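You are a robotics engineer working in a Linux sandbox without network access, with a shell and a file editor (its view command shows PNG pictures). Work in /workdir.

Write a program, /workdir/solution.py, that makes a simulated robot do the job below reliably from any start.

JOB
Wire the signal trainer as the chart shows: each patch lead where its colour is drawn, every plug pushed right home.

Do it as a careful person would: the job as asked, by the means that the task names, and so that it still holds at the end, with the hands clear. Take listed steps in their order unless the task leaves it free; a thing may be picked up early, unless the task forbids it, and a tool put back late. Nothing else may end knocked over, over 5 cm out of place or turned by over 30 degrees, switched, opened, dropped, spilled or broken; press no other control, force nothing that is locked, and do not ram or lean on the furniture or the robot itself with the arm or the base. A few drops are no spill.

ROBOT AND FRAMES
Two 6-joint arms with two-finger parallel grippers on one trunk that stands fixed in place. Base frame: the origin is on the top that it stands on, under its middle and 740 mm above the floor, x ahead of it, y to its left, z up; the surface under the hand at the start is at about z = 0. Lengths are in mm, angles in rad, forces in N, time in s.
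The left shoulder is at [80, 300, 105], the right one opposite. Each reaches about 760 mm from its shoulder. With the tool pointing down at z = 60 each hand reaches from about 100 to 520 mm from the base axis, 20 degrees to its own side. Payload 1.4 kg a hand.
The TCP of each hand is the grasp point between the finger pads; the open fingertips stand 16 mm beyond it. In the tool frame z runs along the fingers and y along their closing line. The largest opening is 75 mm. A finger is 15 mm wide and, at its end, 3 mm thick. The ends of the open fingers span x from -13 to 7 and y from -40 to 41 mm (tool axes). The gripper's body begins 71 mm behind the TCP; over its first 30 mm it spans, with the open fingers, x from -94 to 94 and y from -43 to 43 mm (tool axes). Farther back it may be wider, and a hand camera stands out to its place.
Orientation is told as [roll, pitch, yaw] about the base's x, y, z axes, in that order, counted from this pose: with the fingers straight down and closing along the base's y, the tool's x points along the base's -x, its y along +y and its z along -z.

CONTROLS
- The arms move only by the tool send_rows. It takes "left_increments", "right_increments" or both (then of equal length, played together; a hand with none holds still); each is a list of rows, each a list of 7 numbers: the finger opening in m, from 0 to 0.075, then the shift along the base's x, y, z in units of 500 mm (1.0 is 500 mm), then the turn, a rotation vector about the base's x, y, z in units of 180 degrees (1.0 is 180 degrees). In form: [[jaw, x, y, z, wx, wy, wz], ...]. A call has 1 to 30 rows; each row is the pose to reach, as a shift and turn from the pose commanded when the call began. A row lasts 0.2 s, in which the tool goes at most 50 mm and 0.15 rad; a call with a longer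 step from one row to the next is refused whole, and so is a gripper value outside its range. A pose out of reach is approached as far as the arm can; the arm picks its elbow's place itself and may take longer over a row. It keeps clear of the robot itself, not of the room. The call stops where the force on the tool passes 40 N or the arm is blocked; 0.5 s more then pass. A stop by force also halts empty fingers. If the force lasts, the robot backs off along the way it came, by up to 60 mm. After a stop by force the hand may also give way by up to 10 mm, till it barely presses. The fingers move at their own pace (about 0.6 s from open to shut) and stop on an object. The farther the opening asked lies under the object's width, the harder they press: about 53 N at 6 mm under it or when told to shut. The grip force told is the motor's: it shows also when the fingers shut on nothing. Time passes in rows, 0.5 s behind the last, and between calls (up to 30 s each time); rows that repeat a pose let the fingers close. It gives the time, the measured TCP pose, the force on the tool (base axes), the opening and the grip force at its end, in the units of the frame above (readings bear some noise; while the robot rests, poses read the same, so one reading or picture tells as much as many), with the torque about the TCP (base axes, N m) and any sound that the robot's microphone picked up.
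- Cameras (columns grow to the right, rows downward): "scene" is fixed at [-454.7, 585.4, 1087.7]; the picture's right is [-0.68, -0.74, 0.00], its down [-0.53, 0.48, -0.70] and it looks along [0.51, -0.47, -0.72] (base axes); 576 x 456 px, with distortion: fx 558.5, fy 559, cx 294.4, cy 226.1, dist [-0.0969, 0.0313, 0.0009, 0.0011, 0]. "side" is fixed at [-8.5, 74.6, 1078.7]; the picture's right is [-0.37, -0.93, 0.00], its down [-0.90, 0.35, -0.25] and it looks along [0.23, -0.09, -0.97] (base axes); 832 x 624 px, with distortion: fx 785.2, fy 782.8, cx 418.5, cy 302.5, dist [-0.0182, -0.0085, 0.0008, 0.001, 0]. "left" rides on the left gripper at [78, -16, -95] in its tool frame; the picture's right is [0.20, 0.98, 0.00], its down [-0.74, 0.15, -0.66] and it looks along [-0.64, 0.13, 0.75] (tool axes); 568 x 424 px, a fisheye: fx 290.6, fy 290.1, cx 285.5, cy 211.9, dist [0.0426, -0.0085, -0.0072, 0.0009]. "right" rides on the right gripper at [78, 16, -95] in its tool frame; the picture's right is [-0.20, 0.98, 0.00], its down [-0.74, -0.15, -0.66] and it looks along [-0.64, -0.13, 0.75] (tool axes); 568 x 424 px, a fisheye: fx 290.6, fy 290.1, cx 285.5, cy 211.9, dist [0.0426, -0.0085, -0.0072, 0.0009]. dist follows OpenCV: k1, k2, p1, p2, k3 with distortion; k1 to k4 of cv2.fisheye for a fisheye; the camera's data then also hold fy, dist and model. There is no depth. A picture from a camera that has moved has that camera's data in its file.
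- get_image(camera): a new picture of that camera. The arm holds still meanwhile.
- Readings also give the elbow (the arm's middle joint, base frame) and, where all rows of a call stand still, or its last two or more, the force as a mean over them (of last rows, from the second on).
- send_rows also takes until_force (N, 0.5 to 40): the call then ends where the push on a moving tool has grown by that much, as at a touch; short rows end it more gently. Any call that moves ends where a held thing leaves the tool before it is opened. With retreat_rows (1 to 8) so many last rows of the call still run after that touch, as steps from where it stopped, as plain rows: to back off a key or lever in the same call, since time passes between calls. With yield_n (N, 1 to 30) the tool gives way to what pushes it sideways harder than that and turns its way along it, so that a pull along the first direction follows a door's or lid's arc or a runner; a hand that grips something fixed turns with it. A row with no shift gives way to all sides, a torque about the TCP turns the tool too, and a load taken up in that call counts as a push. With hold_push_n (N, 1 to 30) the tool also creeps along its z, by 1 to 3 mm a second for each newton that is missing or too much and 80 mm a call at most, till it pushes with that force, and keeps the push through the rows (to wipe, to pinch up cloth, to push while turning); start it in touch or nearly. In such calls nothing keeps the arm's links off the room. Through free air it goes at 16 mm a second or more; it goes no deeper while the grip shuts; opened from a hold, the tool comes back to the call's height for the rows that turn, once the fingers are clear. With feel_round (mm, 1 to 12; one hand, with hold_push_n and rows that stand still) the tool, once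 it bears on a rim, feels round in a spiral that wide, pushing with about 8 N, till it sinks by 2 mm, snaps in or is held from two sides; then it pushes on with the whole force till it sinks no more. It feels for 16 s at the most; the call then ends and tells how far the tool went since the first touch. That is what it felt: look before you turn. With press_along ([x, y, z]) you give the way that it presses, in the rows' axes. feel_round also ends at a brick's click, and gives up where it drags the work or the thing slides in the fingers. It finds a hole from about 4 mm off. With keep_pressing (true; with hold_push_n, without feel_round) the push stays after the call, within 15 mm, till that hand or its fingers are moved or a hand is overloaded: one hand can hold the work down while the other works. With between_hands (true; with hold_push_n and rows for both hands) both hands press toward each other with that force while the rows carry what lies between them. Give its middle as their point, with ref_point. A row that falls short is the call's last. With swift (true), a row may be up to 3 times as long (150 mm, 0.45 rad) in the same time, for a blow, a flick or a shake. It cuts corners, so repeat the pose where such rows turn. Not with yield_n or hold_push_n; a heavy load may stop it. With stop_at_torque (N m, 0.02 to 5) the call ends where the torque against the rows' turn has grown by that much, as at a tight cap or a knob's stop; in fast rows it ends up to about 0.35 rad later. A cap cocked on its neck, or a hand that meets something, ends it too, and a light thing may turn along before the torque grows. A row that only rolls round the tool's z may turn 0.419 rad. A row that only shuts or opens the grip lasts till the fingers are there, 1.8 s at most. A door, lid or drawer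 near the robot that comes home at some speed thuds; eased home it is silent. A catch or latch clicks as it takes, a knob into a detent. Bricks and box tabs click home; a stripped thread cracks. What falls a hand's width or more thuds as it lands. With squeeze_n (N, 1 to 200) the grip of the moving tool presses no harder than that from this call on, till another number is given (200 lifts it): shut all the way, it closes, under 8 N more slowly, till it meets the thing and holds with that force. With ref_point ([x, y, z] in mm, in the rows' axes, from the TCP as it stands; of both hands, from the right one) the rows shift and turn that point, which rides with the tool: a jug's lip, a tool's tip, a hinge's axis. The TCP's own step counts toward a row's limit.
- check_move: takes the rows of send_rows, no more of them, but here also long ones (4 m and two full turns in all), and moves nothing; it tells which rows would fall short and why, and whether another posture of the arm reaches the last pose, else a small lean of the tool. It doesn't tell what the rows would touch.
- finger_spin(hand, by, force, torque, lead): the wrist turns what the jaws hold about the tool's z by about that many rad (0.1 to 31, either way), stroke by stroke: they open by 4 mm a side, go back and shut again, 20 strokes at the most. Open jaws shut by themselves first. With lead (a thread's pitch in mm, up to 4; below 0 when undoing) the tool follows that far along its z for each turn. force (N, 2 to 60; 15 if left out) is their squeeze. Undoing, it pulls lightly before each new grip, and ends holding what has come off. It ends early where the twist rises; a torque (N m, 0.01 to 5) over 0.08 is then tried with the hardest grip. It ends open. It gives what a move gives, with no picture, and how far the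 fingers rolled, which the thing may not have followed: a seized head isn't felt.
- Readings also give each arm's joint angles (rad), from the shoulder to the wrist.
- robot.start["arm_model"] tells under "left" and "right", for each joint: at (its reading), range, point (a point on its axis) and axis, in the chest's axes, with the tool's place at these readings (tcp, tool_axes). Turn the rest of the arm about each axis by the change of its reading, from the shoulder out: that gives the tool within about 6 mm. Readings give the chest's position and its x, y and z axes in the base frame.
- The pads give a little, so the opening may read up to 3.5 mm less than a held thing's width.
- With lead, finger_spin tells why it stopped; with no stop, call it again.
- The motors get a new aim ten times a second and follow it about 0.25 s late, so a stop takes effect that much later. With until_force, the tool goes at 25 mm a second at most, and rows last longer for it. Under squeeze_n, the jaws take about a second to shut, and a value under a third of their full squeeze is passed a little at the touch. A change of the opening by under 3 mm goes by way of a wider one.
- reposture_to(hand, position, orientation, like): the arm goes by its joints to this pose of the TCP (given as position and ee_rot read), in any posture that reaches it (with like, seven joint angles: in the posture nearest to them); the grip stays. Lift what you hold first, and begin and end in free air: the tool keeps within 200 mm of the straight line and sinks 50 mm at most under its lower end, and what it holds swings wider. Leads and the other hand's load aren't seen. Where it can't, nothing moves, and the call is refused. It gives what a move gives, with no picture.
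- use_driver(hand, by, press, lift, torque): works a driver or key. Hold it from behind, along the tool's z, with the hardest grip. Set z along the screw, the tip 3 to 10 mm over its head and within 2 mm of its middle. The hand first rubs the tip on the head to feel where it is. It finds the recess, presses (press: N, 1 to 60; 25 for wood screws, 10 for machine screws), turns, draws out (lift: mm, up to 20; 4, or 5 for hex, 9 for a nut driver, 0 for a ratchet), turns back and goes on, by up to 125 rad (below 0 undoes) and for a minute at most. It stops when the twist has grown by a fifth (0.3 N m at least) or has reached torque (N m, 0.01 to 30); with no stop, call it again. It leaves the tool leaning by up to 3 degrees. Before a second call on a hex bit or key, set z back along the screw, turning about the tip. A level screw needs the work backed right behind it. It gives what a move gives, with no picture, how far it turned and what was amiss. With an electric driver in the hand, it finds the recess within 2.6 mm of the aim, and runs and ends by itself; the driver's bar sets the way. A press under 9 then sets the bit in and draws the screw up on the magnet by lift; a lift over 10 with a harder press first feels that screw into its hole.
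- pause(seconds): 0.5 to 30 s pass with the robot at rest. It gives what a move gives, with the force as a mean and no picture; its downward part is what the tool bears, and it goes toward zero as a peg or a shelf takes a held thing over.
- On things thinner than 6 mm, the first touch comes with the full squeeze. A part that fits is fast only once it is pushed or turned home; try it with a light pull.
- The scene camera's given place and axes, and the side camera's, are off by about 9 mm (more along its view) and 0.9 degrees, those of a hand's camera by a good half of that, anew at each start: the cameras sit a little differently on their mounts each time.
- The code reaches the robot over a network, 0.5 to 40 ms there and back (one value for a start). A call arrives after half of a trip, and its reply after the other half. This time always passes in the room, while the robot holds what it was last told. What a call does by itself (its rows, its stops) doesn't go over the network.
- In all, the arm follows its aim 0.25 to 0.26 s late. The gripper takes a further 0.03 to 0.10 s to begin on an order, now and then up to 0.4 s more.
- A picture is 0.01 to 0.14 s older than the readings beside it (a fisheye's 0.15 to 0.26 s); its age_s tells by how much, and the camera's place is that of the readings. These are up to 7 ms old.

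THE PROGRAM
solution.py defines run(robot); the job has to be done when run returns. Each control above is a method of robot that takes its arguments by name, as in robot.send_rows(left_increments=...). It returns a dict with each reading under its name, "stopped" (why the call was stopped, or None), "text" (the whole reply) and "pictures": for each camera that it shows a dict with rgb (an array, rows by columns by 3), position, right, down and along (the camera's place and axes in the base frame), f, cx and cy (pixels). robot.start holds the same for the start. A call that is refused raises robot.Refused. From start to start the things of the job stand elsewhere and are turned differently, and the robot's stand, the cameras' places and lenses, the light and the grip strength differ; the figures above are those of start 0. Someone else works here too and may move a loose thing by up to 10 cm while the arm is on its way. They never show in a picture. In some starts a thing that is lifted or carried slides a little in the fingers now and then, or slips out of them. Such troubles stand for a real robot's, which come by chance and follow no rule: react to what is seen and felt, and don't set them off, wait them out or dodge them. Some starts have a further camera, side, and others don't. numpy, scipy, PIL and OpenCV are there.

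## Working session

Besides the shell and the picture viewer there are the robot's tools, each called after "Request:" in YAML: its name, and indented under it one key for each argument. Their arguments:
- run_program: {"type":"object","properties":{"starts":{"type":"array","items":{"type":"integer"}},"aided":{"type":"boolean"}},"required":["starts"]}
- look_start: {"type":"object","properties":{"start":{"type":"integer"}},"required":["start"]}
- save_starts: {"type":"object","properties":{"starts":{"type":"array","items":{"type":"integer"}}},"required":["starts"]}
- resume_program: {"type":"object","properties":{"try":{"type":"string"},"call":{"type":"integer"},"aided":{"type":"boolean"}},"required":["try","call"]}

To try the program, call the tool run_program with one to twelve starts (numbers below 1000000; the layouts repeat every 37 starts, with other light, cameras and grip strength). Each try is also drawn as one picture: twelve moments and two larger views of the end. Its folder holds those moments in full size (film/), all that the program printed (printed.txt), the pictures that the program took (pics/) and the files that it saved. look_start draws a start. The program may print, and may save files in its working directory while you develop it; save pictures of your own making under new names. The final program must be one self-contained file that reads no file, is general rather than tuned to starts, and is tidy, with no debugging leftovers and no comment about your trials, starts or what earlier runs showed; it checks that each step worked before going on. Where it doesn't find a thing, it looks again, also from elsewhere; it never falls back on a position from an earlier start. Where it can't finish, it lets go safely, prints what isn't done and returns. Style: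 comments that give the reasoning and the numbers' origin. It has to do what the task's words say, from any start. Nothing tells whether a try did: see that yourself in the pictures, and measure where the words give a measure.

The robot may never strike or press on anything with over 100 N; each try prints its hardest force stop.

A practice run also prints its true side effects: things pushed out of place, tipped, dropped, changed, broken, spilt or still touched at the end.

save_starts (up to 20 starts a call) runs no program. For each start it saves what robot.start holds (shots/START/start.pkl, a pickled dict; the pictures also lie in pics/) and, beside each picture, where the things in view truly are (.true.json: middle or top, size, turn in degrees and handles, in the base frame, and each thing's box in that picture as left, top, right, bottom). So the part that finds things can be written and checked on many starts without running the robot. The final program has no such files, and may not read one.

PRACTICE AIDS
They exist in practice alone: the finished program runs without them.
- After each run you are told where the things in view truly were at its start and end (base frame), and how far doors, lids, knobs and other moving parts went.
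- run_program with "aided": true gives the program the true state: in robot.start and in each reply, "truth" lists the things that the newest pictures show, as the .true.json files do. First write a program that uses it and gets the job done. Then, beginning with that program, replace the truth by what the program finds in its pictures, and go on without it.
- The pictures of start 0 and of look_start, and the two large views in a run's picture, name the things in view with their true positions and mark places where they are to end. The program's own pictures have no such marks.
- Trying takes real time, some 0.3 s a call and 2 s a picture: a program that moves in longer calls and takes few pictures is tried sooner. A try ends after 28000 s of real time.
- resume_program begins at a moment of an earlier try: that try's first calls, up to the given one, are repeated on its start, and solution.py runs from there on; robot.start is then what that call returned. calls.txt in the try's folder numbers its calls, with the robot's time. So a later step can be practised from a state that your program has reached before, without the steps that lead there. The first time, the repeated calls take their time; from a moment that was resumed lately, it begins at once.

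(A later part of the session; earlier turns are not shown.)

```bash
cd /workdir && sed -n 212,440p src/h_job.py
```

```text
        def outline(x, blur):
            poses = plug.pose + x @ np.eye(6)[[0, 1, 3]]
            return plug_fit(view, layers, poses[:, :3], plug_axes(poses), blur,
                            lambda points: sample(view.sight, view.project(points)))

        def fit(doubt):
            def score(x, blur):
                support, length = outline(x, blur)
                return support - .2 * length - ((x / doubt) ** 2).sum(1)
            x = optimise(score, np.zeros(3), doubt)
            return np.divide(*np.add(outline(x[None], 1.5), [[0], [10]]))[0], x
        # The hand may have brushed the cable on its way; a plug that has moved far must show plainly.
        quality, x = fit(np.array([3, 3, .15]))
        if quality < .7 * plug.quality:
            quality, x = max((quality, x), fit(np.array([8, 8, .25])), key=lambda found: found[0])
        DBG.say('over it', x * [1, 1, 1 / DEG], 'q %.2f of %.2f' % (quality, plug.quality))  #DBG
        DBG.box(view, plug.pose + x @ np.eye(6)[[0, 1, 3]], 'over')  #DBG
        if quality < np.interp(norm(x[:2]), [6, 9], [.5, .75]) * plug.quality or norm(x[:2]) > 16 or abs(x[2]) > 25 * DEG:
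            return None
        at, swing = plug.pose[:3], turn(2, x[2])
        moved = grasp._replace(p=at + vec(x[0], x[1], 0) + swing @ (p - at), R=swing @ R)
        q = arm.solve(moved.p, moved.R)
        return moved if arm.kin.margin(q) > .02 and bench.room(arm, q, arm.jaw, plug.floor) > -2 else grasp

    def lower(self, arm, plug, grasp):
        """Lowers the open fingers about a plug, till their tips are on the floor if it lies there."""
        _, p, R, _, opening = grasp
        touch = p + (tip_drop(R, opening) - tip_drop(R, 12)) * UP
        arm.follow(np.vstack([arm.straight(touch + 17 * UP, R), arm.solve(touch + 7 * UP, R)]), step=7)
        DBG.say('down', arm.pose[0] - touch, arm.force)  #DBG
        for beyond in np.array([8, 8, 14]) * (p[2] - tip_drop(R, 12) < plug.floor + 4):
            if arm.force[2] > 9:        # going down freely, friction shows as 2 to 4 N
                break
            arm.glide(touch - beyond * UP, R, step=7)
            DBG.say('down', arm.pose[0] - touch, arm.force)  #DBG
            if (arm.pose[0] - touch)[2] < 3:
                break
        if (arm.pose[0] - touch)[2] > 5.5:
            raise Setback('the fingers came down on something')

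    def relocate(self, colour, plug):
        """Takes a hemmed-in plug as it can be had and lays it down in the open."""
        bench, at, options = self.bench, plug.pose[:3], []
        filled, takers = self.filled(colour), self.takers(colour)
        anchor = bench.world(SOCKETS[filled[0]]) if filled else at - 120 * heading(plug.pose[3])
        for arm in self.workers:
            grasp = bench.any_grasp(arm, plug)
            for price, *way in bench.clearings(arm, plug, grasp, anchor, takers)[:1] if grasp.cost < np.inf else ():
                options.append((2 * grasp.cost + price + 2 * (arm is not self.active), arm, grasp, *way))
        if not options:
            raise Lost('the %s plug lies where the hands cannot get at it' % colour)
        price, arm, grasp, p, R, laid = min(options, key=lambda option: option[0])
        DBG.say('== MOVE', colour, arm.hand, 'cost', grasp.cost, price, 'at', bench.local(at), 'to', bench.local(laid.pose[:3]), 'open', grasp.opening, 'along', (grasp.p + grasp.R @ PAD - at) @ plug_axes(plug.pose)[:, 0])  #DBG
        self.seen[colour] = [plug._replace(sure=False)]
        grasp = self.hover(arm, plug, grasp) or self.failures[colour] % 2 and grasp
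        if not grasp:
            return
        self.lower(arm, plug, grasp)
        arm.play([arm.q], touching=True, hold=0)
        arm.grip(0., squeeze_n=25)
        arm.glide(grasp.p + 20 * UP, grasp.R, step=10)
        DBG.say('got', arm.width, arm.squeeze)  #DBG
        if arm.width < 1.5 and arm.squeeze < 10:        # the cable right behind the plug reads as no width, but will do
            raise Setback('the fingers missed the plug')
        self.travel(arm, arm.solve(p + 18 * UP, R), 45)
        arm.glide(p + 2 * UP, R, step=7)
        self.let_go(arm)
        self.seen[colour] = [laid]

    def close_lightly(self, arm):
        """Shuts the fingers with 4 N, while the shoulder takes the load off their tips."""
        ease, eased = np.array([0, -.5, 0, 0, 0, 0]) * PLAY, 0
        arm.send([arm.q + ease], touching=True)
        arm.grip(14.5, squeeze_n=200)   # too narrow for the plug to stand on its edge
        for _ in range(8):
            arm.grip(0., squeeze_n=4)
            if arm.squeeze > 9 and arm.width > 9:   # a grip can be made harder but not lighter
                arm.grip(14.8, squeeze_n=200)
            elif arm.width > 12.5 and eased < 3:    # the fingertips still rub on the table
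                arm.send([arm.q + arm.lag + ease], touching=True)
                eased += 1
            else:
                break

    def rolled(self, arm, plug, grasp):
        """Yields a grasp, then the same with the hand rolled by 22 degrees to either side, as far as there is room."""
        yield grasp
        axis, across = heading(plug.pose[3]), heading(plug.pose[3] + np.pi / 2)
        present = np.arctan(grasp.R[2, 1] / (grasp.R[:, 1] @ across))
        for roll in np.array([22, -22]) * DEG * (1 if np.sin(4 * plug.pose[5]) >= 0 else -1):
            R = exp_rot((roll - present) * axis) @ grasp.R
            p = grasp.p + (grasp.R - R) @ PAD * [1, 1, 0] + (tip_drop(R, 12) - tip_drop(grasp.R, 12)) * UP
            q = arm.solve(p, R)
            if abs(roll - present) > 8 * DEG and arm.kin.margin(q) > .02 and self.bench.room(arm, q, 22, plug.floor) > -2:
                arm.grip(22., squeeze_n=200)
                yield grasp._replace(p=p, R=R, opening=22.)

    def take(self, arm, plug, grasp):
        """Grips a lying plug so lightly that it can still be turned between the pads.

        Its cable may hold it rolled; gripped by two edges it would slip out later.
        """
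        self.seen[self.colour] = [other._replace(sure=False) for other in self.seen[self.colour] if other is not plug]
        for grasp in self.rolled(arm, plug, grasp):
            self.lower(arm, plug, grasp)
            self.close_lightly(arm)
            DBG.say('gripped', arm.pose[0] - grasp.p, arm.width, arm.squeeze)  #DBG
            if arm.width < 13.2:
                break
        if not 9.5 < arm.width < 13.2:
            raise Setback('the plug was not gripped by its sides')
        arm.held, self.taken = grasp.grip, grasp
        arm.glide(grasp.p + 30 * UP, grasp.R, hold=2)
        if arm.squeeze > 10 or not holding(arm):
            raise Setback('the plug was not gripped by its body')
        DBG.grip(self, arm)  #DBG

    def pivot(self, arm, goal):
        """Pushes the pin against a wall of the trainer while the hand swings over it.

        Returns whether the hand went as it should with the pin on the wall.
        """
        way = np.sign(goal - arm.held[3])       # the plug ends about 4 degrees short of the hand's swing
        for _, push, p, R, grips in self.bench.pivots(arm, arm.held, goal + way * 3 * DEG, arm.pose[0], arm.tether)[:1]:
            before = p[0] - 12 * push
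            self.travel(arm, arm.solve(before, R[0]), 75)
            if abs(arm.pose[0][2] - before[2]) > 2.5:
                arm.glide(before, R[0], step=5)
            q, tips, lag, leads = arm.solve(p, R), held_tip(grips), arm.lag, []
            for change in np.diff(q, axis=0, prepend=[arm.q]):
                lag = np.where(abs(change) > .003, PLAY * np.sign(change), lag)
                leads.append(lag)
            # The plug turns at 1 to 5 N; more would force the pin over the wall's edge. The push
            # starts low and grows by what the hand is left behind, at 4 mm a newton in the soft wrist.
            force = 1.
            for stage in [(0, 1, 2), (3, 4), (5, 6), (7,)] + [(8,)] * 7:
                arm.play([arm.pushing(p[i], R[i], force * push, tips[i]) + leads[i] for i in stage], step=6, touching=True)
                i = stage[-1]
                short = p[i] + R[i] @ PAD - arm.pose[0] - arm.pose[1] @ PAD
                DBG.say('pivot', i, force, 'short', short @ push, short[2], arm.width, arm.squeeze)  #DBG
                if arm.stopped or i == 8 and (short @ push < 2 or force == 5.5):
                    break
                force = np.clip(force + min(2., .2 * short @ push), 0, 5.5)
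            if short @ push > 18:
                raise Setback('the hand was held back from the wall')
            # Turned toward the camera, it also slides about 5 mm deeper in between the fingers.
            slide = 4.2 * max(goal - arm.held[3], 0)
            arm.held = turned(arm.held, [goal - way * np.clip(short @ push, -6, 15) / 40])[0] - [0, 0, slide, 0]
            self.stand_back(arm, push)
            DBG.say('pivoted at', self.bench.local(p[-1]), 'wound, spare', np.array(arm.tether.along(arm.q[None]))[1:, 0] / [DEG, 1])  #DBG
            return abs(short @ push) < 5 and force > 1.2
        raise Setback('no wall is in reach to turn the plug against')

    def stand_back(self, arm, push):
        """Leaves the wall and, if there is room, tips the hand till the plug shows against the table."""
        p, R = arm.pose
        back, tilt = combos([20., 45.], np.array([0, 15, 30]) * DEG)
        p, R = p - back[:, None] * push + 12 * UP, R @ turn(1, tilt)
        behind = p + 110 * unit(apply(R, held_tip(arm.held) - arm.mount.t))
        cost = (self.bench.cost(arm, arm.solve(p, R)[:, None], 12, tether=arm.tether) + tilt + back / 100
                + 2 * ramp(self.bench.clearance(behind), 20, -10))
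        best = cost.argmin()
        arm.play([arm.q, *arm.straight(p[best], R[best])], step=15, hold=2)

    def inspect(self, arm, doubt, distance_doubt=2., trust=10., least=5.):
        """Looks at the held plug and corrects its grip, which may be `doubt` off.

        One picture tells little about the tip's distance from the camera, so this has its own
        doubt. A fit needs `least` mm of outline, and one of a quite different slant `trust` mm more
        than the expected. Returns the view and the outline: about 45 mm, or less if black or white.
        """
        if not holding(arm):
            raise Setback('the plug slipped from the fingers')
        view, before = self.look(arm), arm.held
        lens, layers = view.at(*arm.camera()), colour_layers(view, self.colour)

        def fit(guess, doubt, distance_doubt):
            def score(x, blur):
                support, length = plug_fit(lens, layers, *held_plug(x), blur, lambda at: past_fingers(lens.t, at, 12))
                farther = norm(held_tip(x) - lens.t) - norm(held_tip(guess) - lens.t)
                return (support - .2 * length - 2 * (((x - guess) / doubt) ** 2).sum(-1)
                        - 2 * (farther / distance_doubt) ** 2)
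            grip = optimise(score, guess, 1.3 * doubt, size=300)
            return score(grip[None], 1.5)[0], grip
        near = fit(before, doubt, distance_doubt)
        far = max((fit(guess, np.array([3.5, .7, 3.5, 8 * DEG]), 4.) for guess in turned(before, np.arange(-60, 101, 20) * DEG)),
                  key=lambda fit: fit[0])
        score, grip = far if far[0] > max(near[0] + trust, 10) else near
        arm.held = grip if score > least else before
        DBG.held(self, arm, view, self.colour, before, lens, (near[0], far[0], far[1][3] / DEG))  #DBG
        return view, score

    # ------------------------------------------------------------ plugging it in

    def place_view(self, view):
        """A view in the trainer's frame, placed by the panel's print; None if cables hide that."""
        return self.print.register(view.within(self.bench.t, self.bench.R))

    def sight_socket(self, view, socket):
        """Where the socket's mouth lies in the arm's own coordinates, and which way is truly up."""
        bench, expected = self.bench, self.bench.world(SOCKETS[socket])
        placed = self.place_view(view) or self.print.register(self.print.search(view.within(bench.t, bench.R)))
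        if placed is None:              # the calibration alone is good to 2 mm
            DBG.say('no print')  #DBG
            return expected, UP
        mouth = view.t + view.R @ placed.R.T @ (SOCKETS[socket] - placed.t)
        self.shaken |= norm(mouth - expected) > 6
        if norm(mouth - expected) > 20:
            raise Setback('the trainer has been moved')
        DBG.sight(self, view, placed, socket, mouth)  #DBG
        return mouth, view.R @ placed.R.T @ UP

    def depth(self, arm, mouth):
        """How far the pin's tip is under the socket's mouth."""
        p, R = arm.pose
        return (mouth - p - R @ held_tip(arm.held))[2]

    def felt(self, arm, mouth):
        """The socket's mouth and the tool's axes as they are while the pin is in it."""
        p, R = arm.pose
        return np.r_[(p + R @ held_tip(arm.held))[:2], mouth[2]], R

    def bear(self, arm, pose, rise, force):
        """Aims the hand `rise` mm higher than it is, on the upright through a pose, with an upward force on top."""
        goal, R = np.r_[pose[0][:2], arm.pose[0][2] + rise], pose[1]
        lead = PLAY * np.clip((arm.solve(goal + 5 * np.sign(rise) * UP, R) - arm.solve(goal, R)) / .003, -1, 1)
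        arm.play([arm.pushing(goal, R, force * UP, held_tip(arm.held)) + lead], step=5, touching=True)
```

```bash
cd /workdir && sed -n 440,645p src/h_job.py
```

```text
    def press(self, arm, mouth, forces):
        """Pushes the plug straight down where it stands, with one force after another till it has snapped."""
        pose = arm.pose
        for force in forces:
            snapped = 'snap' in arm.sounds
            self.bear(arm, pose, -2, -force)
            DBG.say('press', force, arm.pose[0] + arm.pose[1] @ held_tip(arm.held) - mouth, arm.force, arm.sounds)  #DBG
            if snapped:
                break
        return self.depth(arm, mouth)

    def peck(self, arm, aim, R, height):
        """Lowers the pin's tip onto a point, and on till it bears with about 7 N; returns its depth."""
        tip = held_tip(arm.held)
        arm.glide(aim + height * UP - R @ tip, R, step=5)
        change = arm.align(tip, aim)
        start = arm.q + arm.lag - PLAY * [0, 0, 0, 1, 1, 0]
        end, lever = start.copy(), abs(arm.kin.jacobian(arm.q, tip)[2, 1])
        end[1] = arm.q[1] + change[1] + PLAY[1] + 7 * lever / STIFFNESS[1] + .005 / lever
        arm.send(np.linspace(start, end, 9), touching=True)
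        DBG.say('peck', norm(change[3:5]) * 190, arm.pose[0] + arm.pose[1] @ tip - aim, arm.force)  #DBG
        return self.depth(arm, aim)

    def caught(self, arm):
        """Whether the pin is in a hole: then the hand cannot be swayed even when it has been raised a little."""
        self.bear(arm, arm.pose, 5, 0)
        (p, R), tip, places = arm.pose, held_tip(arm.held), []
        for force in (2.5, -2.5, 0):
            arm.play([arm.pushing(p, R, force * unit(R[:, 1] * [1, 1, 0]), tip)], touching=True)
            places.append(arm.pose[0] + arm.pose[1] @ tip)
        DBG.say('sway', norm(places[0] - places[1]))  #DBG
        return norm(places[0] - places[1]) < 8

    def push_home(self, arm, mouth):
        """Pushes until the plug snaps home; returns whether its pin is in the socket at all.

        If it jams, it is gripped anew, as the socket has it. If it still resists, a cable is under
        its shoulder, and more force would only hide that.
        """
        for attempt in range(2):
            depth = self.press(arm, mouth, (12, 14, 16, 18, 20))
            arm.play([arm.q], touching=True)
            if 'snap' in arm.sounds:
                return True
            DBG.stuck(self, arm, mouth)  #DBG
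            # The arm gives 4 mm at this force; the socket's springs begin 11 mm down.
            inside = depth > 11 and (attempt or self.caught(arm))
            if depth > 25 or depth > 17 and not inside:
                self.withdraw(arm, mouth)
                raise Setback('the plug gave way in the fingers')
            if attempt or not inside or 'snap' in arm.sounds:
                return inside
            arm.grip(17.)
            arm.grip(0.)

    def rises(self, placed, layers, sockets):
        """{socket: how far its plug stands proud}, for those of {socket: colour} that a view shows well."""
        seats = {i: seat_of(seat_fit(placed, layers, i, colour), self.bench.twists.get(i, 0.)) for i, colour in sockets.items()}
        DBG.say('rises', *['%d:%.1f/%d' % (i, rise, plain * 100) for i, (plain, _, rise) in seats.items() if plain > .1])  #DBG
        # Much more than a cable's thickness is no rise, but a loop of the same colour before the plug.
        return {i: rise for i, (plain, _, rise) in seats.items() if plain > .25 and rise < 5.5}

    def stands_proud(self, arm, socket):
        """Opens the fingers and looks at the plug: it also snaps with a cable under its shoulder."""
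        DBG.home(self, arm, self.colour, socket)  #DBG
        self.bench.twists[socket] = bearing(arm.pose[1][:, 1]) - self.bench.yaw
        arm.grip(24., squeeze_n=200)
        placed = self.place_view(self.look(arm))
        rises = self.rises(placed, all_layers(placed), {socket: self.colour}) if placed else {}
        return PROUD + .5 * (self.colour == 'white') < rises.get(socket, 0) < 3.9

    def withdraw(self, arm, mouth):
        """Pulls the pin out, no higher than it must; the socket's springs hold it from 11 mm down.

        Returns whether it came; if not, it is pushed back in.
        """
        pose, force = arm.pose, 6. * (self.depth(arm, mouth) > 11)
        for _ in range(10):
            depth = self.depth(arm, mouth)
            if depth < -1.5:
                break
            self.bear(arm, pose, 3 if depth > 11 else depth + 4, force)
            DBG.say('pull', force, self.depth(arm, mouth), arm.force)  #DBG
            # Beyond 24 N the trainer may slide.
            force = 0. if self.depth(arm, mouth) < min(depth - 3, 11) else min(force + 4, 24)
        if self.depth(arm, mouth) < 3:
            return True
        arm.sounds = ''
        self.press(arm, mouth, (12, 15, 18))
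        arm.play([arm.q], touching=True)
        return False

    def stir(self, arm, mouth, R, reach):
        """Sweeps a cable off a socket, in four strokes outward with the pin's tip just over the panel.

        An arch that the plug's shoulder has carried down slips off and springs up beside it.
        """
        bench, tip, height = self.bench, R @ held_tip(arm.held), 2.5
        DBG.say('== STIR', reach)  #DBG
        for way in heading(bench.random.uniform(0, 2 * np.pi) + np.array([0, 2, 1, 3]) * np.pi / 2):
            spots = mouth + np.linspace(5, reach, 8)[:, None] * way
            free = ((bench.room(arm, arm.solve(spots - tip, R), 12, TOP, arm.held) > -2)
                    & (box_distance(bench.local(spots) * [1, 1, .5], *CASE) < -5))
            far = spots[max(np.cumprod(free).sum() - 1, 0)]
            arm.follow(arm.solve(np.array([spots[0], far, far, spots[0]]) + height * UP - tip, R), step=9, touching=True)
            height = np.clip(height + .7 * (2.5 + self.depth(arm, mouth)), -1, 6)
            DBG.say('stroke', far - mouth, 'end', arm.pose[0] + arm.pose[1] @ held_tip(arm.held) - mouth, arm.force)  #DBG

    def leave_in(self, arm, socket):
        DBG.say('== SEATED', self.colour, socket)  #DBG
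        self.bench.seated[socket] = self.colour
        self.let_go(arm)

    def seat(self, arm, socket, side, felt=None):
        """From just over a socket: finds it with the pin's tip, pushes the plug home and lets go.

        Where the pin has just been in the socket, the place it has `felt` is better than any picture.
        """
        distance_doubt, misses, blocks, doubts, stirs = 2., 0, 0, 0, int(bool(felt))
        while misses < len(ASIDE):
            if felt and holding(arm):
                (mouth, R), aside = felt, 0
            else:
                # Against the white panel, a faint outline of the white plug is seldom the true one.
                view, outline = self.inspect(arm, np.array([2, .6, 2, 4 * DEG]), distance_doubt,
                                             30. if misses < 2 else 20., 22. if self.colour == 'white' else 5.)
                if not upright(arm.held, 6 * DEG) or outline < 4 and self.colour not in GREYS:
                    raise Setback('the plug turned in the fingers')
                mouth, up = self.sight_socket(view, socket)
                R, aside = exp_rot(np.cross(UP, up)) @ tool_axes(side, -arm.held[3]), ASIDE[misses]
            arm.sounds = ''
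            touch = self.peck(arm, mouth + aside * heading(side), R, 6 if stirs else 9)
            # On the panel the tip sinks by no more than 1.5 mm under the firmer push.
            inside = self.press(arm, mouth, [10]) > min(touch + 2.5, 8) and self.push_home(arm, mouth)
            if 'snap' in arm.sounds:
                if not self.stands_proud(arm, socket) or doubts == 2:
                    return self.leave_in(arm, socket)
                DBG.say('== PROUD', self.colour, socket)  #DBG
                arm.grip(0.)
                inside, doubts = True, doubts + 1
            elif not inside:
                misses += not felt
                if touch > -7:
                    # The tip stood on the panel, and that tells how far from the camera it is.
                    ray, distance_doubt = unit(held_tip(arm.held) - arm.camera()[0]), .2
                    arm.held = arm.held + np.r_[ray * np.clip(touch - 1, -5, 7) / (R @ ray)[2], 0]
            felt = inside and self.felt(arm, mouth)
            if felt:
                mouth, R = felt
            if not self.withdraw(arm, mouth) and inside:
                return self.leave_in(arm, socket)       # the last examination will judge it
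            blocks += inside or touch < -7
            if blocks > 3:
                self.blocked.add(socket)
                break
            if inside or touch < -7 or misses % 4 == 3:
                self.stir(arm, mouth, R, (20, 30, 40)[stirs % 3])
                distance_doubt, stirs = 2., stirs + 1
            # Once a cable has been in the way, the plug stays low, where it cannot get over it again.
            arm.glide(mouth + (7 if stirs else 20) * UP - R @ held_tip(arm.held), R, hold=2)
        raise Setback('the plug did not go into socket %s' % LABELS[socket])

    def insert(self, arm, socket):
        """Carries the upright plug to a socket and seats it."""
        bench = self.bench
        for _, side, _ in bench.insertions(arm, socket, arm.held[3:], arm.tether, middle=arm.held[:3])[:1]:
            R = tool_axes(side, -arm.held[3])
            p = bench.world(SOCKETS[socket]) + 20 * UP - R @ held_tip(arm.held)
            self.travel(arm, arm.solve(p, R), 140, hold=2)
            DBG.say('hover', bench.local(arm.pose[0]) - bench.local(p), 'side', (side - bench.yaw) / DEG, 'wound, spare', arm.tether and np.array(arm.tether.along(arm.q[None]))[1:, 0] / [DEG, 1])  #DBG
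            if norm(arm.pose[0] - p) > 16:
                raise Setback('the cable holds the hand back')
            return self.seat(arm, socket, side)
        raise Setback('the hand cannot hold the plug over socket %s' % LABELS[socket])

    def let_go(self, arm):
        arm.held = arm.tether = self.taken = None
        arm.grip(24., squeeze_n=200)
        arm.follow(self.lifted(arm, arm.q, min(arm.pose[0][2] + 45, 135)), step=12)

    def connect(self, colour):
        """Puts one loose plug of a lead into one of its sockets."""
        moves = doubts = 0
        while True:
            plug, plan = self.approach(colour)
            if plan and plan.grasp.cost + self.jinx(colour, plug) < (7, 10, 15, 99)[moves]:
                DBG.say('== PLAN', colour, plan.socket, plan.arm.hand, 'cost', plan.grasp.cost, plan.cost, 'slant', plan.grasp.grip[3] / DEG, 'at', self.bench.local(plug.pose[:3]), 'open', plan.grasp.opening, 'roll', plan.grasp.R[2, 1] / DEG)  #DBG
                # If a plug does not show well from right above twice over, the fingers will tell.
                grasp = self.hover(plan.arm, plug, plan.grasp) or doubts and plan.grasp
                if grasp:
                    break
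                doubts += 1
            elif moves < 3:
                self.relocate(colour, plug)
                moves += 1
            else:
                raise Lost('the %s plug lies where the hands cannot take it' % colour)
        arm = plan.arm
        self.tried[colour].append(plug.pose[:3])
        self.take(arm, plug, grasp)
        arm.tether = plan.tether
        for _ in range(3):
            smooth_swing = self.pivot(arm, plan.slant)
            plain = self.inspect(arm, np.array([3, .7, 3, 7 * DEG]), trust=10. * smooth_swing)[1] > 15
            if (upright(arm.held) and (plain or smooth_swing)
```

```bash
cd /workdir && cat src/e_bench.py
```

```text
# ---------------------------------------------------------------- what the hands must keep clear of

CHART_LEAN, CHART_HALF_WIDTH, CHART_HEIGHT = 30.5 * DEG, 214., 270.
PAD = np.array([1., 0., 11.])       # middle of the fingertips' pads, in the tool frame
PIN = TIP - HALF_BODY[0]
OPENINGS = 28., 20.                 # around a plug: with 8 mm to spare a side, or 4 mm in a crowd
SHUT = 6.                           # fingers hide least when nearly shut; a cable still slips through
GRIP_BACK = 5.                      # gripped so far behind its middle, a plug ends well between the pads


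def held_plug(grip):
    """Middle and axes, in the tool frame, of a plug held at grip = (x, y, z, slant)."""
    return grip[..., :3], turn(1, grip[..., 3] - np.pi / 2)


def held_tip(grip):
    middle, axes = held_plug(grip)
    return middle + TIP * axes[..., 0]


def turned(grip, slant):
    """The grips after turning to these slants; the plug turns about a point 10 mm behind its middle."""
    return np.c_[grip[:3] + 10 * vec(np.sin(slant) - np.sin(grip[3]), 0, np.cos(slant) - np.cos(grip[3])), slant]


def finger_rear(z):
    return np.interp(-z, [-16, 35, 58], [-5, -48, -96])


def finger_shape(opening):
    """One finger as measured from pictures: (level, front and rear, inner and outer face, xyz)."""
    z = np.linspace(16, -58, 11)[:, None]
    up = (16 - z) / 74
    x = np.c_[7 + 0 * z, finger_rear(z)]
    return np.stack([vec(x, opening / 2, z), vec(x, opening / 2 + 3 + np.c_[24 * up ** 1.5, 10 * up], z)], 2)


def past_fingers(eye, points, opening):
    """1 for points (tool frame) that the hand's camera sees past the nearer finger, 0 for others."""
    part = np.maximum((np.sign(eye[1]) * opening / 2 - points[..., 1]) / (eye[1] - points[..., 1]), 0)
    x, _, z = np.moveaxis(points + part[..., None] * (eye - points), -1, 0)
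    return ramp(np.maximum(x - 7, z - 16), -1, 1)


def hand_spheres(opening, camera):
    """The hand as spheres (x, y, z, radius); their margin grows with the distance from the fingertips."""
    spheres = []
    for front, rear in finger_shape(opening)[:, :, 1]:
        ring, radius = [front, rear, rear * [1, -1, 1], front * [1, -1, 1], front], (16 - front[2]) / 12
        for a, b in zip(ring, ring[1:]):
            spheres += [(*point, radius) for point in np.linspace(a, b, int(norm(b - a) / (7 + 2 * radius)) + 2)[1:]]
    spheres += [(x, y, z, 14) for x in (-88, -44, 0) for y in (-38, 0, 38) for z in (-72, -95)]
    spheres += [(-44, 0, -130, 40), (*camera + [4, 0, -5], 21)]
    spheres += [(x, camera[1] * x / 80, -101, 12) for x in (25, 45, 65)]
    return np.array(spheres)


def tip_drop(R, opening):
    """How far the lowest corner of the fingertips lies under the TCP."""
    return -(R[..., 2, :] @ vec(*combos([-5, 7], [-3 - opening / 2, 3 + opening / 2], 16)).T).min(-1)


def open_sight(view, margin=7):
    """1 where a hand camera's picture shows the room, 0 where it shows the hand or the lens's rim."""
    lens, hidden = view.at(*view.arm.camera()), np.zeros(view.rgb.shape[:2], np.uint8)
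    for side in (1, -1):
        uv = lens.project(finger_shape(view.width) * [1, side, 1])
        for level in range(len(uv) - 1):
            cv2.fillConvexPoly(hidden, cv2.convexHull(uv[level:level + 2].reshape(-1, 2).astype(np.int32)), 1)
    rail = lens.project(vec(7, np.linspace(-70, 70, 9), -65))
    cv2.fillPoly(hidden, [np.vstack([rail, rail[::-1] + [0, 300]]).astype(np.int32)], 1)
    hidden[norm(np.indices(hidden.shape).T - view.centre[::-1]).T > 1.07 * view.focal[0]] = 1
    return 1 - cv2.dilate(hidden, np.ones((2 * margin + 1,) * 2)).astype(np.float32)


def box_distance(points, low, high):
    over = np.maximum(low - points, points - high)
    return norm(np.maximum(over, 0)) + np.minimum(over.max(-1), 0)


def post_distance(points, xy, radius, top):
    return np.maximum(norm(points[..., :2] - xy) - radius, points[..., 2] - top)


class Tether:
    """The cable of a held plug, wound about the fingers as about a drum.

    It leaves them on the side away from the pin (`way`) and runs to `anchor`: the seated other
    plug if `fixed`, else where the rest of the lead lies.
    """
    LENGTH, DRUM = 320., 38.

    def __init__(self, arm, q, way, anchor, fixed):
        self.kin, self.anchor, self.fixed = arm.kin, anchor, fixed
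        self.exit = np.pi * (way < 0)
        self.bearing = 0.
        wound = self.along(q[None])[1][0]
        self.bearing = wrap(wound) + q[0] - q[5] + self.exit

    def along(self, q):
        """The anchor's bearing, the winding and the spare length at postures (last axis but one)."""
        p, R = self.kin.forward(q)
        to = self.anchor - p - R @ [-25, 0, -25]
        bearings = np.unwrap(np.insert(bearing(to), 0, self.bearing, -1))[..., 1:]
        wound = bearings - (q[..., 0] - q[..., 5]) - self.exit
        flat = norm(to[..., :2]) + self.DRUM * np.maximum(abs(wound) - 70 * DEG, 0)
        # The bends behind the two plugs take about 45 mm.
        return bearings, wound, self.LENGTH - 45 - np.hypot(flat, to[..., 2]) * self.fixed

    def after(self, q):
        moved = copy.copy(self)
        moved.bearing = self.along(q)[0][-1]
        return moved

    def cost(self, q):
        _, wound, spare = self.along(q)
        # Wound by more than half a turn, a fixed cable pulls hard enough to turn the plug in the fingers.
        return (3 * np.maximum(abs(wound) / (130 * DEG) - 1, 0) ** 2 + 5 * np.maximum(1 - spare / 80, 0) ** 2
                + self.fixed * np.maximum(abs(wound) - np.pi, 0) * 6).max(-1)


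Grasp = collections.namedtuple('Grasp', 'cost p R grip opening')


class Bench:
    """Where the trainer, the chart and the table's edges are, and which sockets are filled."""

    def __init__(self, arms):
        self.arms = arms
        self.t, self.yaw = np.zeros(3), 0.
        self.chart = None               # foot of the chart's face: (middle, yaw)
        self.edges = []                 # (outward normal, offset): walls may stand at the table's edges
        self.seated = {}                # socket: colour
        self.twists = {}                # socket: bearing of a side of its plug, in the trainer's frame
        self.random, self.restless = np.random.default_rng(0), 0.

    def whim(self, n):
        """Random surcharges, so that what has failed is not tried the same way again."""
        return self.restless * self.random.random(n)

    @property
    def R(self):
        return turn(2, self.yaw)

    def local(self, points):
        return (points - self.t) @ self.R

    def world(self, points):
        return points @ self.R.T + self.t

    def floor(self, points):
        """Height of the surface under points: the panel or the table."""
        return TOP * (box_distance(self.local(points) * [1, 1, 0] + UP, *CASE) < 0)

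    def clearance(self, points, floor=0.):
        """Distance of points from everything above the `floor`, which is the table or the panel."""
        local = self.local(points)
        gaps = [post_distance(points, (0, 0), 55, 2000)]        # the pole of the cameras
        gaps += [box_distance(local, *CASE)] * (floor < TOP)
        gaps += [post_distance(local, xy, 12, TOP + 25) for xy in KNOBS]
        gaps += [post_distance(local, SOCKETS[i, :2], 8, TOP + 38) for i in self.seated]
        for arm in self.arms:
            gaps += [post_distance(points, arm.kin.base[:2], 62, 165),
                     box_distance(points - arm.kin.base, [-38, -102, -20], [38, 102, 15])]
        if self.chart is None:          # until it is found, it may stand anywhere behind the trainer
            behind, half_width = local - [55, 0, 0], 330
        else:
            behind, half_width = (points - self.chart[0]) @ turn(2, self.chart[1]), CHART_HALF_WIDTH
        gaps += [behind @ [-np.cos(CHART_LEAN), 0, np.sin(CHART_LEAN)]]
        gaps[-1] = np.maximum.reduce([gaps[-1], abs(behind[..., 1]) - half_width, behind[..., 2] - CHART_HEIGHT])
        gaps += [offset - points @ normal for normal, offset in self.edges]
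        return np.minimum.reduce(gaps)

    def shown(self, eye, points):
        """Whether points lie in the open, with nothing known between them and the eye."""
        way = points[:, None] + np.arange(0, 130, 8)[:, None] * unit(eye - points)[:, None]
        return (self.clearance(way).min(1) > 1) & (unit(eye - points)[:, 2] > .45)

    def thicket(self, points):
        """0 to 1: whether seated leads may arch up to these points; they stand 100 to 145 mm high."""
        beside = box_distance(self.local(points) * [1, 1, 0] + UP, *CASE)
        return bool(self.seated) * ramp(beside, 70, 30) * ramp(points[..., 2], 150, 120)

    def room(self, arm, q, opening, floor=None, grip=None):
        """Least clearance of hand and elbow, and of a plug held at `grip`, at motor angles q.

        The fingertips may touch the `floor`, if one is given.
        """
        spheres = hand_spheres(opening, arm.mount.t)
        if grip is not None:
            spheres = np.vstack([spheres, np.r_[held_tip(grip), 3], np.r_[(held_tip(grip) + grip[:3]) / 2, 7]])
        q = q + arm.bend(q)
        (p, R), joints = arm.kin.forward(q), arm.kin.joints(q)
        points = p[..., None, :] + spheres[:, :3] @ inv(R)
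        # The motor of the wrist's second joint stands out from the wrist centre.
        motor = apply(turn(2, q[..., 0]) @ turn(1, arm.kin.plane(q)[1]), [70, 0, 0])[..., None, :]
        points = np.concatenate([points, joints[..., 3:, :], joints[..., 3:, :] + motor], -2)
        radii = np.r_[spheres[:, 3], 42, 45]
        height = points[..., 2] + (0 if floor is None else np.r_[ramp(spheres[:, 2], -30, 0) * 20, 0, 0] - floor)
        shoulder, upper = joints[..., :1, :], joints[..., 1:2, :] - joints[..., :1, :]
        along = np.clip(((points - shoulder) * upper).sum(-1) / (upper * upper).sum(-1), 0, 1)
        own_arm = norm(points - shoulder - along[..., None] * upper) - 45
        hand = (np.minimum.reduce([self.clearance(points, floor or 0), height, own_arm]) - radii).min(-1)
        return np.minimum(hand, self.clearance(joints[..., 1, :]) - 50)     # a folded arm's elbow swings back

    def cost(self, arm, q, opening, wanted=10., floor=None, tether=None):
        """Price of passing through the postures q (last axis but one): infinite if impossible."""
        margin = arm.kin.margin(q).min(-1)
        cost = np.full(margin.shape, np.inf)
        possible = margin > .035
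        if possible.any():
            room = self.room(arm, q[possible], opening, floor).min(-1)
            cost[possible] = np.where(room < 0, np.inf, 2 * ramp(room, wanted, 0) ** 2
                                      + ramp(margin[possible], .2, .035) ** 2)
        return cost + (tether.cost(q) if tether else 0)

    # ------------------------------------------------------------ choosing poses

    def viewpoints(self, arm, target, distances, lowest, tilts=(-40, -25, -10, 5, 15)):
        """Postures in which the target shows just ahead of the fingers, and their prices."""
        side, tilt, distance = combos(bearing(arm.kin.base - target) + np.arange(-100, 101, 20) * DEG,
                                      np.array(tilts) * DEG, distances)
        R = tool_axes(side, tilt)
        p = target - apply(R, arm.mount.t + distance[:, None] * unit(vec(-.35, -arm.mount.t[1] / 200, 1)))
        q = arm.solve(p, R)
        cost = self.cost(arm, q[:, None], arm.jaw, wanted=40) + np.where(p[:, 2] < lowest, np.inf, 0)
        return q, cost + ramp(-tilt, -.2, .7) ** 2 + 3 * self.thicket(p + R @ PAD)

    def straddles(self, arm, plug, opening, along, way, lean, roll, skew):
        """Poses of the open fingers about a plug, `along` mm ahead of its middle, and their prices."""
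        pose = plug.pose
        R = turn(2, pose[3] + skew) @ turn(0, roll) @ tool_axes((way < 0) * np.pi, way * lean)
        # The fingertips go down to the floor, unless the plug hangs well above it.
        spot = pose[:3] + along * plug_axes(pose)[:, 0]
        height = max(plug.floor, spot[2] - 13) + tip_drop(R, 12)
        p = spot - R[:, :, 0] - R[:, :, 2] * ((spot[2] - R[:, 2, 0] - height) / R[:, 2, 2])[:, None]
        q = arm.solve(p[:, None] + np.array([0, 30])[:, None] * UP, R[:, None])
        tips = vec(*combos([-5, 1, 7], np.outer([-1, 1], np.linspace(min(10, opening / 2), opening / 2 + 4, 4)), 13))
        return p, R, (self.cost(arm, q, opening, floor=plug.floor) + self.whim(len(p))
                      + 25 * plug.clutter(p[:, None] + tips @ inv(R)).mean(1))

    def grasps(self, arm, plug, opening):
        """Ways to take a plug so that it can be turned upright, cheapest first.

        The slant is the pin's angle from the fingers' direction toward the camera side. The
        hand leans over the plug's cable end if it can, so that little turning is left to do.
        """
        pose, wide = plug.pose, opening > 24
        way, lean, roll, skew = combos([1, -1], np.r_[-30:10:10, 10:41:5] * DEG, np.arange(-20, 21, 10) * DEG,
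                                       np.array([-30, -15, 0, 15, 30] if wide else [0]) * DEG)
        p, R, cost = self.straddles(arm, plug, opening, -GRIP_BACK, way, lean, roll, skew)
        grip = np.c_[apply(inv(R), pose[:3] - p) * [1, 0, 1], way * (np.pi / 2 - pose[4] - lean)]
        cost += (ramp(abs(grip[:, 3]), 55 * DEG, 110 * DEG) * 4 + (roll / (13 * DEG)) ** 2
                 + (skew / (16 * DEG)) ** 2 + 1.5 * (not wide))
        cost[lean > np.where(way > 0, 31, 41) * DEG] = np.inf       # the fingers' sloping edge limits this
        return [Grasp(cost[i], p[i], R[i], grip[i], opening) for i in np.argsort(cost) if cost[i] < np.inf]

    def any_grasp(self, arm, plug):
        """The best way to get hold of a hemmed-in plug by its sleeve or its body."""
        way, lean, roll, skew = combos([1, -1], *[np.arange(-n, n + 1, 15) * DEG for n in (30, 30, 45)])
        found = []
        for along, opening, surcharge in ((-19, 20, 1), (-19, 13, 2.5), (-7, 28, 0), (-7, 20, 1.5), (-7, 15, 4),
                                          (7, 28, .3), (7, 20, 1.8), (7, 15, 4)):
            p, R, cost = self.straddles(arm, plug, opening, along, way, lean, roll, skew)
            cost += surcharge + (lean / .6) ** 2 + (roll / .4) ** 2 + (skew * 20 / opening / .45) ** 2
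            found.append(Grasp(cost.min(), p[cost.argmin()], R[cost.argmin()], None, opening))
        return min(found, key=lambda grasp: grasp.cost)

    def crowding(self, points, clutter, takers):
        """Price of leaving a plug on the points (last axis but one), for one of these arms to take it."""
        crowd = clutter(points[..., None, :] + 18 * heading(np.arange(4) * np.pi / 2)).mean((-1, -2))
        reach = np.min([abs(norm(points.mean(-2) - arm.kin.base) - 330) for arm in takers], 0)
        return 8 * ramp(self.clearance(points).min(-1), 65, 0) + 10 * crowd + 10 * ramp(reach, 110, 250)

    def clearings(self, arm, plug, grasp, anchor, takers):
        """Where to lay down a plug so that it is easy to take, as (price, p, R, its pose there)."""
        at = plug.pose[:3]
        x, y, yaw = combos(np.arange(-240, 241, 20.), np.arange(-240, 241, 20.), np.arange(-60, 61, 30) * DEG)
        spots = at + vec(x, y, -plug.floor)
        along = spots[:, None] + np.array([-40, -15, 10, 35])[:, None] * heading(plug.pose[3] + yaw)[:, None]
        # The cable comes from the anchor and turns the plug round unless the pin points away from it.
        against = 1 - (unit(spots - anchor) * heading(plug.pose[3] + yaw)).sum(-1)
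        cost = (self.crowding(along, plug.clutter, takers) + norm(spots - at) / 80 + abs(yaw)
                + against + 10 * ramp(norm(spots - anchor), 200, 280) + self.whim(len(spots)))
        best = np.argsort(np.where(norm(spots - at) > 30, cost, np.inf))[:150]
        p, R = spots[best] + apply(turn(2, yaw[best]), grasp.p - at), turn(2, yaw[best]) @ grasp.R
        cost = cost[best] + self.cost(arm, arm.solve(p, R)[:, None], grasp.opening, 20., 0.)
        found = []
        for i in np.argsort(cost)[:10]:
            laid = plug._replace(pose=np.r_[spots[best[i], :2], 6, plug.pose[3] + yaw[best[i]], 0, 0], floor=0., sure=False)
            then = min([again.cost for taker in takers for again in self.grasps(taker, laid, OPENINGS[0])[:1]] + [15])
            found.append((cost[i] + then, p[i], R[i], laid))
        return sorted((way for way in found if way[0] < np.inf), key=lambda way: way[0])

    def open_spot(self, arm, socket, clutter, takers):
        """A free place on the table that an arm reaches, within a lead's length of a socket."""
        hole = self.world(SOCKETS[socket]) * [1, 1, 0]
        spots = hole + grid(-260, 261, -260, 261, 20.).reshape(-1, 3)
        around = spots[:, None] + 30 * heading(np.arange(6) * np.pi / 3) + 6 * UP
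        return spots[np.argmin(self.crowding(around, clutter, takers) + self.crowding(around, clutter, [arm])
                               + 20 * ramp(norm(spots - hole), 190, 270) + self.whim(len(spots)))]

    def over(self, arm, spot, heights, near):
        """The easiest posture that holds the hand over a spot at one of these heights, the first preferred."""
        side, tilt, rank, short = combos(np.arange(12) * np.pi / 6, np.arange(-75, 76, 15) * DEG,
                                         np.arange(len(heights)), [0, 60, 120])
        p = spot * [1, 1, 0] - short[:, None] * heading(bearing(spot - arm.kin.base)) + np.array(heights)[rank, None] * UP
        q = arm.solve(p, tool_axes(side, tilt))
        cost = self.cost(arm, q[:, None], 12, 30.) + 2 * rank + short / 15 + norm((q - near)[:, 3:])
        if cost.min() == np.inf:
            raise Setback('the hand cannot be held over a free place')
        return q[cost.argmin()]

    def pivots(self, arm, grip, goal, near, tether):
        """Ways to turn a held plug to the slant `goal` against a wall of the trainer.

        The pin's tip creeps up the wall while the hand swings up and in: first till the plug is
        nearly upright, then tilting. Returns (price, direction of the push, p, R, grips) along it.
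        """
        walls = ([(x, s * CASE[1, 1], -s * np.pi / 2) for s in (1, -1) for x in np.linspace(-112, 22, 6)]
                 + [(CASE[0, 0], y, 0.) for y in np.linspace(-126, 126, 9)])
        wall, skew, dip = combos(np.arange(len(walls)), np.array([-20, 0, 20]) * DEG, np.array([35, 42, 50]) * DEG)
        x, y, push = np.array(walls)[wall].T
        spot, push = self.world(vec(x, y, 0)), push + self.yaw + skew
        way, part = 1 if grip[3] > goal else -1, np.linspace(0, 1, 9)
        last = way * 10 * DEG - goal
        first = way * np.minimum(np.pi / 2 - dip - way * grip[3], way * last)
        R = tool_axes(push[:, None] + (way < 0) * np.pi, first[:, None] + ramp(part, .35, 1) * (last - first[:, None]))
        grips = turned(grip, grip[3] + part * (goal - grip[3]))
        p = (spot - 2 * heading(push))[:, None] + (TOP - 22 + 9 * part)[:, None] * UP - apply(R, held_tip(grips))
        cost = (self.cost(arm, arm.solve(p[:, ::2], R[:, ::2]), 12, wanted=6, tether=tether) + (norm(spot - near) / 140) ** 2
                + abs(skew) * 2 + ramp(dip, 50 * DEG, 35 * DEG) ** 2 + self.whim(len(p)))
        return [(cost[i], heading(push[i]), p[i], R[i], grips) for i in np.argsort(cost)[:8] if cost[i] < np.inf]

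    def insertions(self, arm, socket, slants, tether=None, sides=None, opening=18, middle=(PAD, [10, 0, 19])):
        """Ways to hold a plug upright over a socket, as (price, camera side, slant), cheapest first.

        Until the plug's `middle` in the hand is known, it is taken to be the worst for the room
        when it is home, and the worst for the reach when it hovers.
        """
        hole, rest = self.world(SOCKETS[socket]), copy.copy(self)
        rest.seated = self.seated.keys() - {socket}
        side, slant = combos(bearing(arm.kin.base - hole) + np.arange(-120, 121, 10) * DEG if sides is None else sides, slants)
        R = tool_axes(side, -slant)
        q = arm.solve(hole + np.outer([TIP - PIN + 4, TIP + 22], UP) - apply(R[:, None], middle), R[:, None])
        cost = (rest.cost(arm, q, opening, 15., tether=tether) + ((slant - 21 * DEG) / (12 * DEG)) ** 2
                + .1 * q[:, 0, 5] ** 2 + self.whim(len(q)))
        return [(cost[i], side[i], slant[i]) for i in np.argsort(cost) if cost[i] < np.inf]

    def slant_for(self, arm, socket):
        """The best slant for an arm at a socket, such that 5 degrees more or less will do as well; or None."""
        ways = self.insertions(arm, socket, np.arange(5, 36, 5) * DEG)
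        slants = {round(slant / DEG) for _, _, slant in ways}
        return next((slant for _, _, slant in ways if {round(slant / DEG) + d for d in (-5, 5)} <= slants), None)


def panel_white(views):
    """A camera's colour cast, from the brighter half of the white panel (views in its frame)."""
    spots = grid(-110, 25, -130, 130, 5., TOP)
    paper = np.concatenate([sample(v.rgb, v.project(spots)) for v in views]).reshape(-1, 3).astype(float)
    paper = np.median(paper[paper.sum(1) >= np.median(paper.sum(1))], 0) + 1
    return paper / paper.mean()


def find_edges(views):
    """Straight ends of the table's green top near the trainer, as (normal, offset) in its frame."""
    spots = grid(-480, 421, -520, 521, 5.)
    table, seen = np.zeros((2,) + spots.shape[:2], bool)
    for view in views:
        rgb = smooth(sample(view.rgb, view.project(spots)) / panel_white([view]), .7)
        shows = rgb.min(-1) > 0
        green = norm(rgb / (rgb.sum(-1, keepdims=True) + 1e-9) - TABLE_HUE) < .025
        table |= ndimage.binary_opening(green, np.ones((7, 7)))
        seen |= shows
    edges = []
    for side in (0, np.pi / 2, -np.pi / 2) if table.sum() > 2000 else ():
        normals = heading(side + np.arange(-15, 15.1, .5) * DEG)
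        reach = np.sort(spots[table] @ normals.T, 0)
        i = reach[-150:].var(0).argmin()        # the true edge has most of the table right along it
        beyond = spots @ normals[i] - reach[-60, i]
        if (seen & (beyond > 20) & (beyond < 30)).sum() > 200:
            edges.append((normals[i], reach[-60, i]))
    return edges
```

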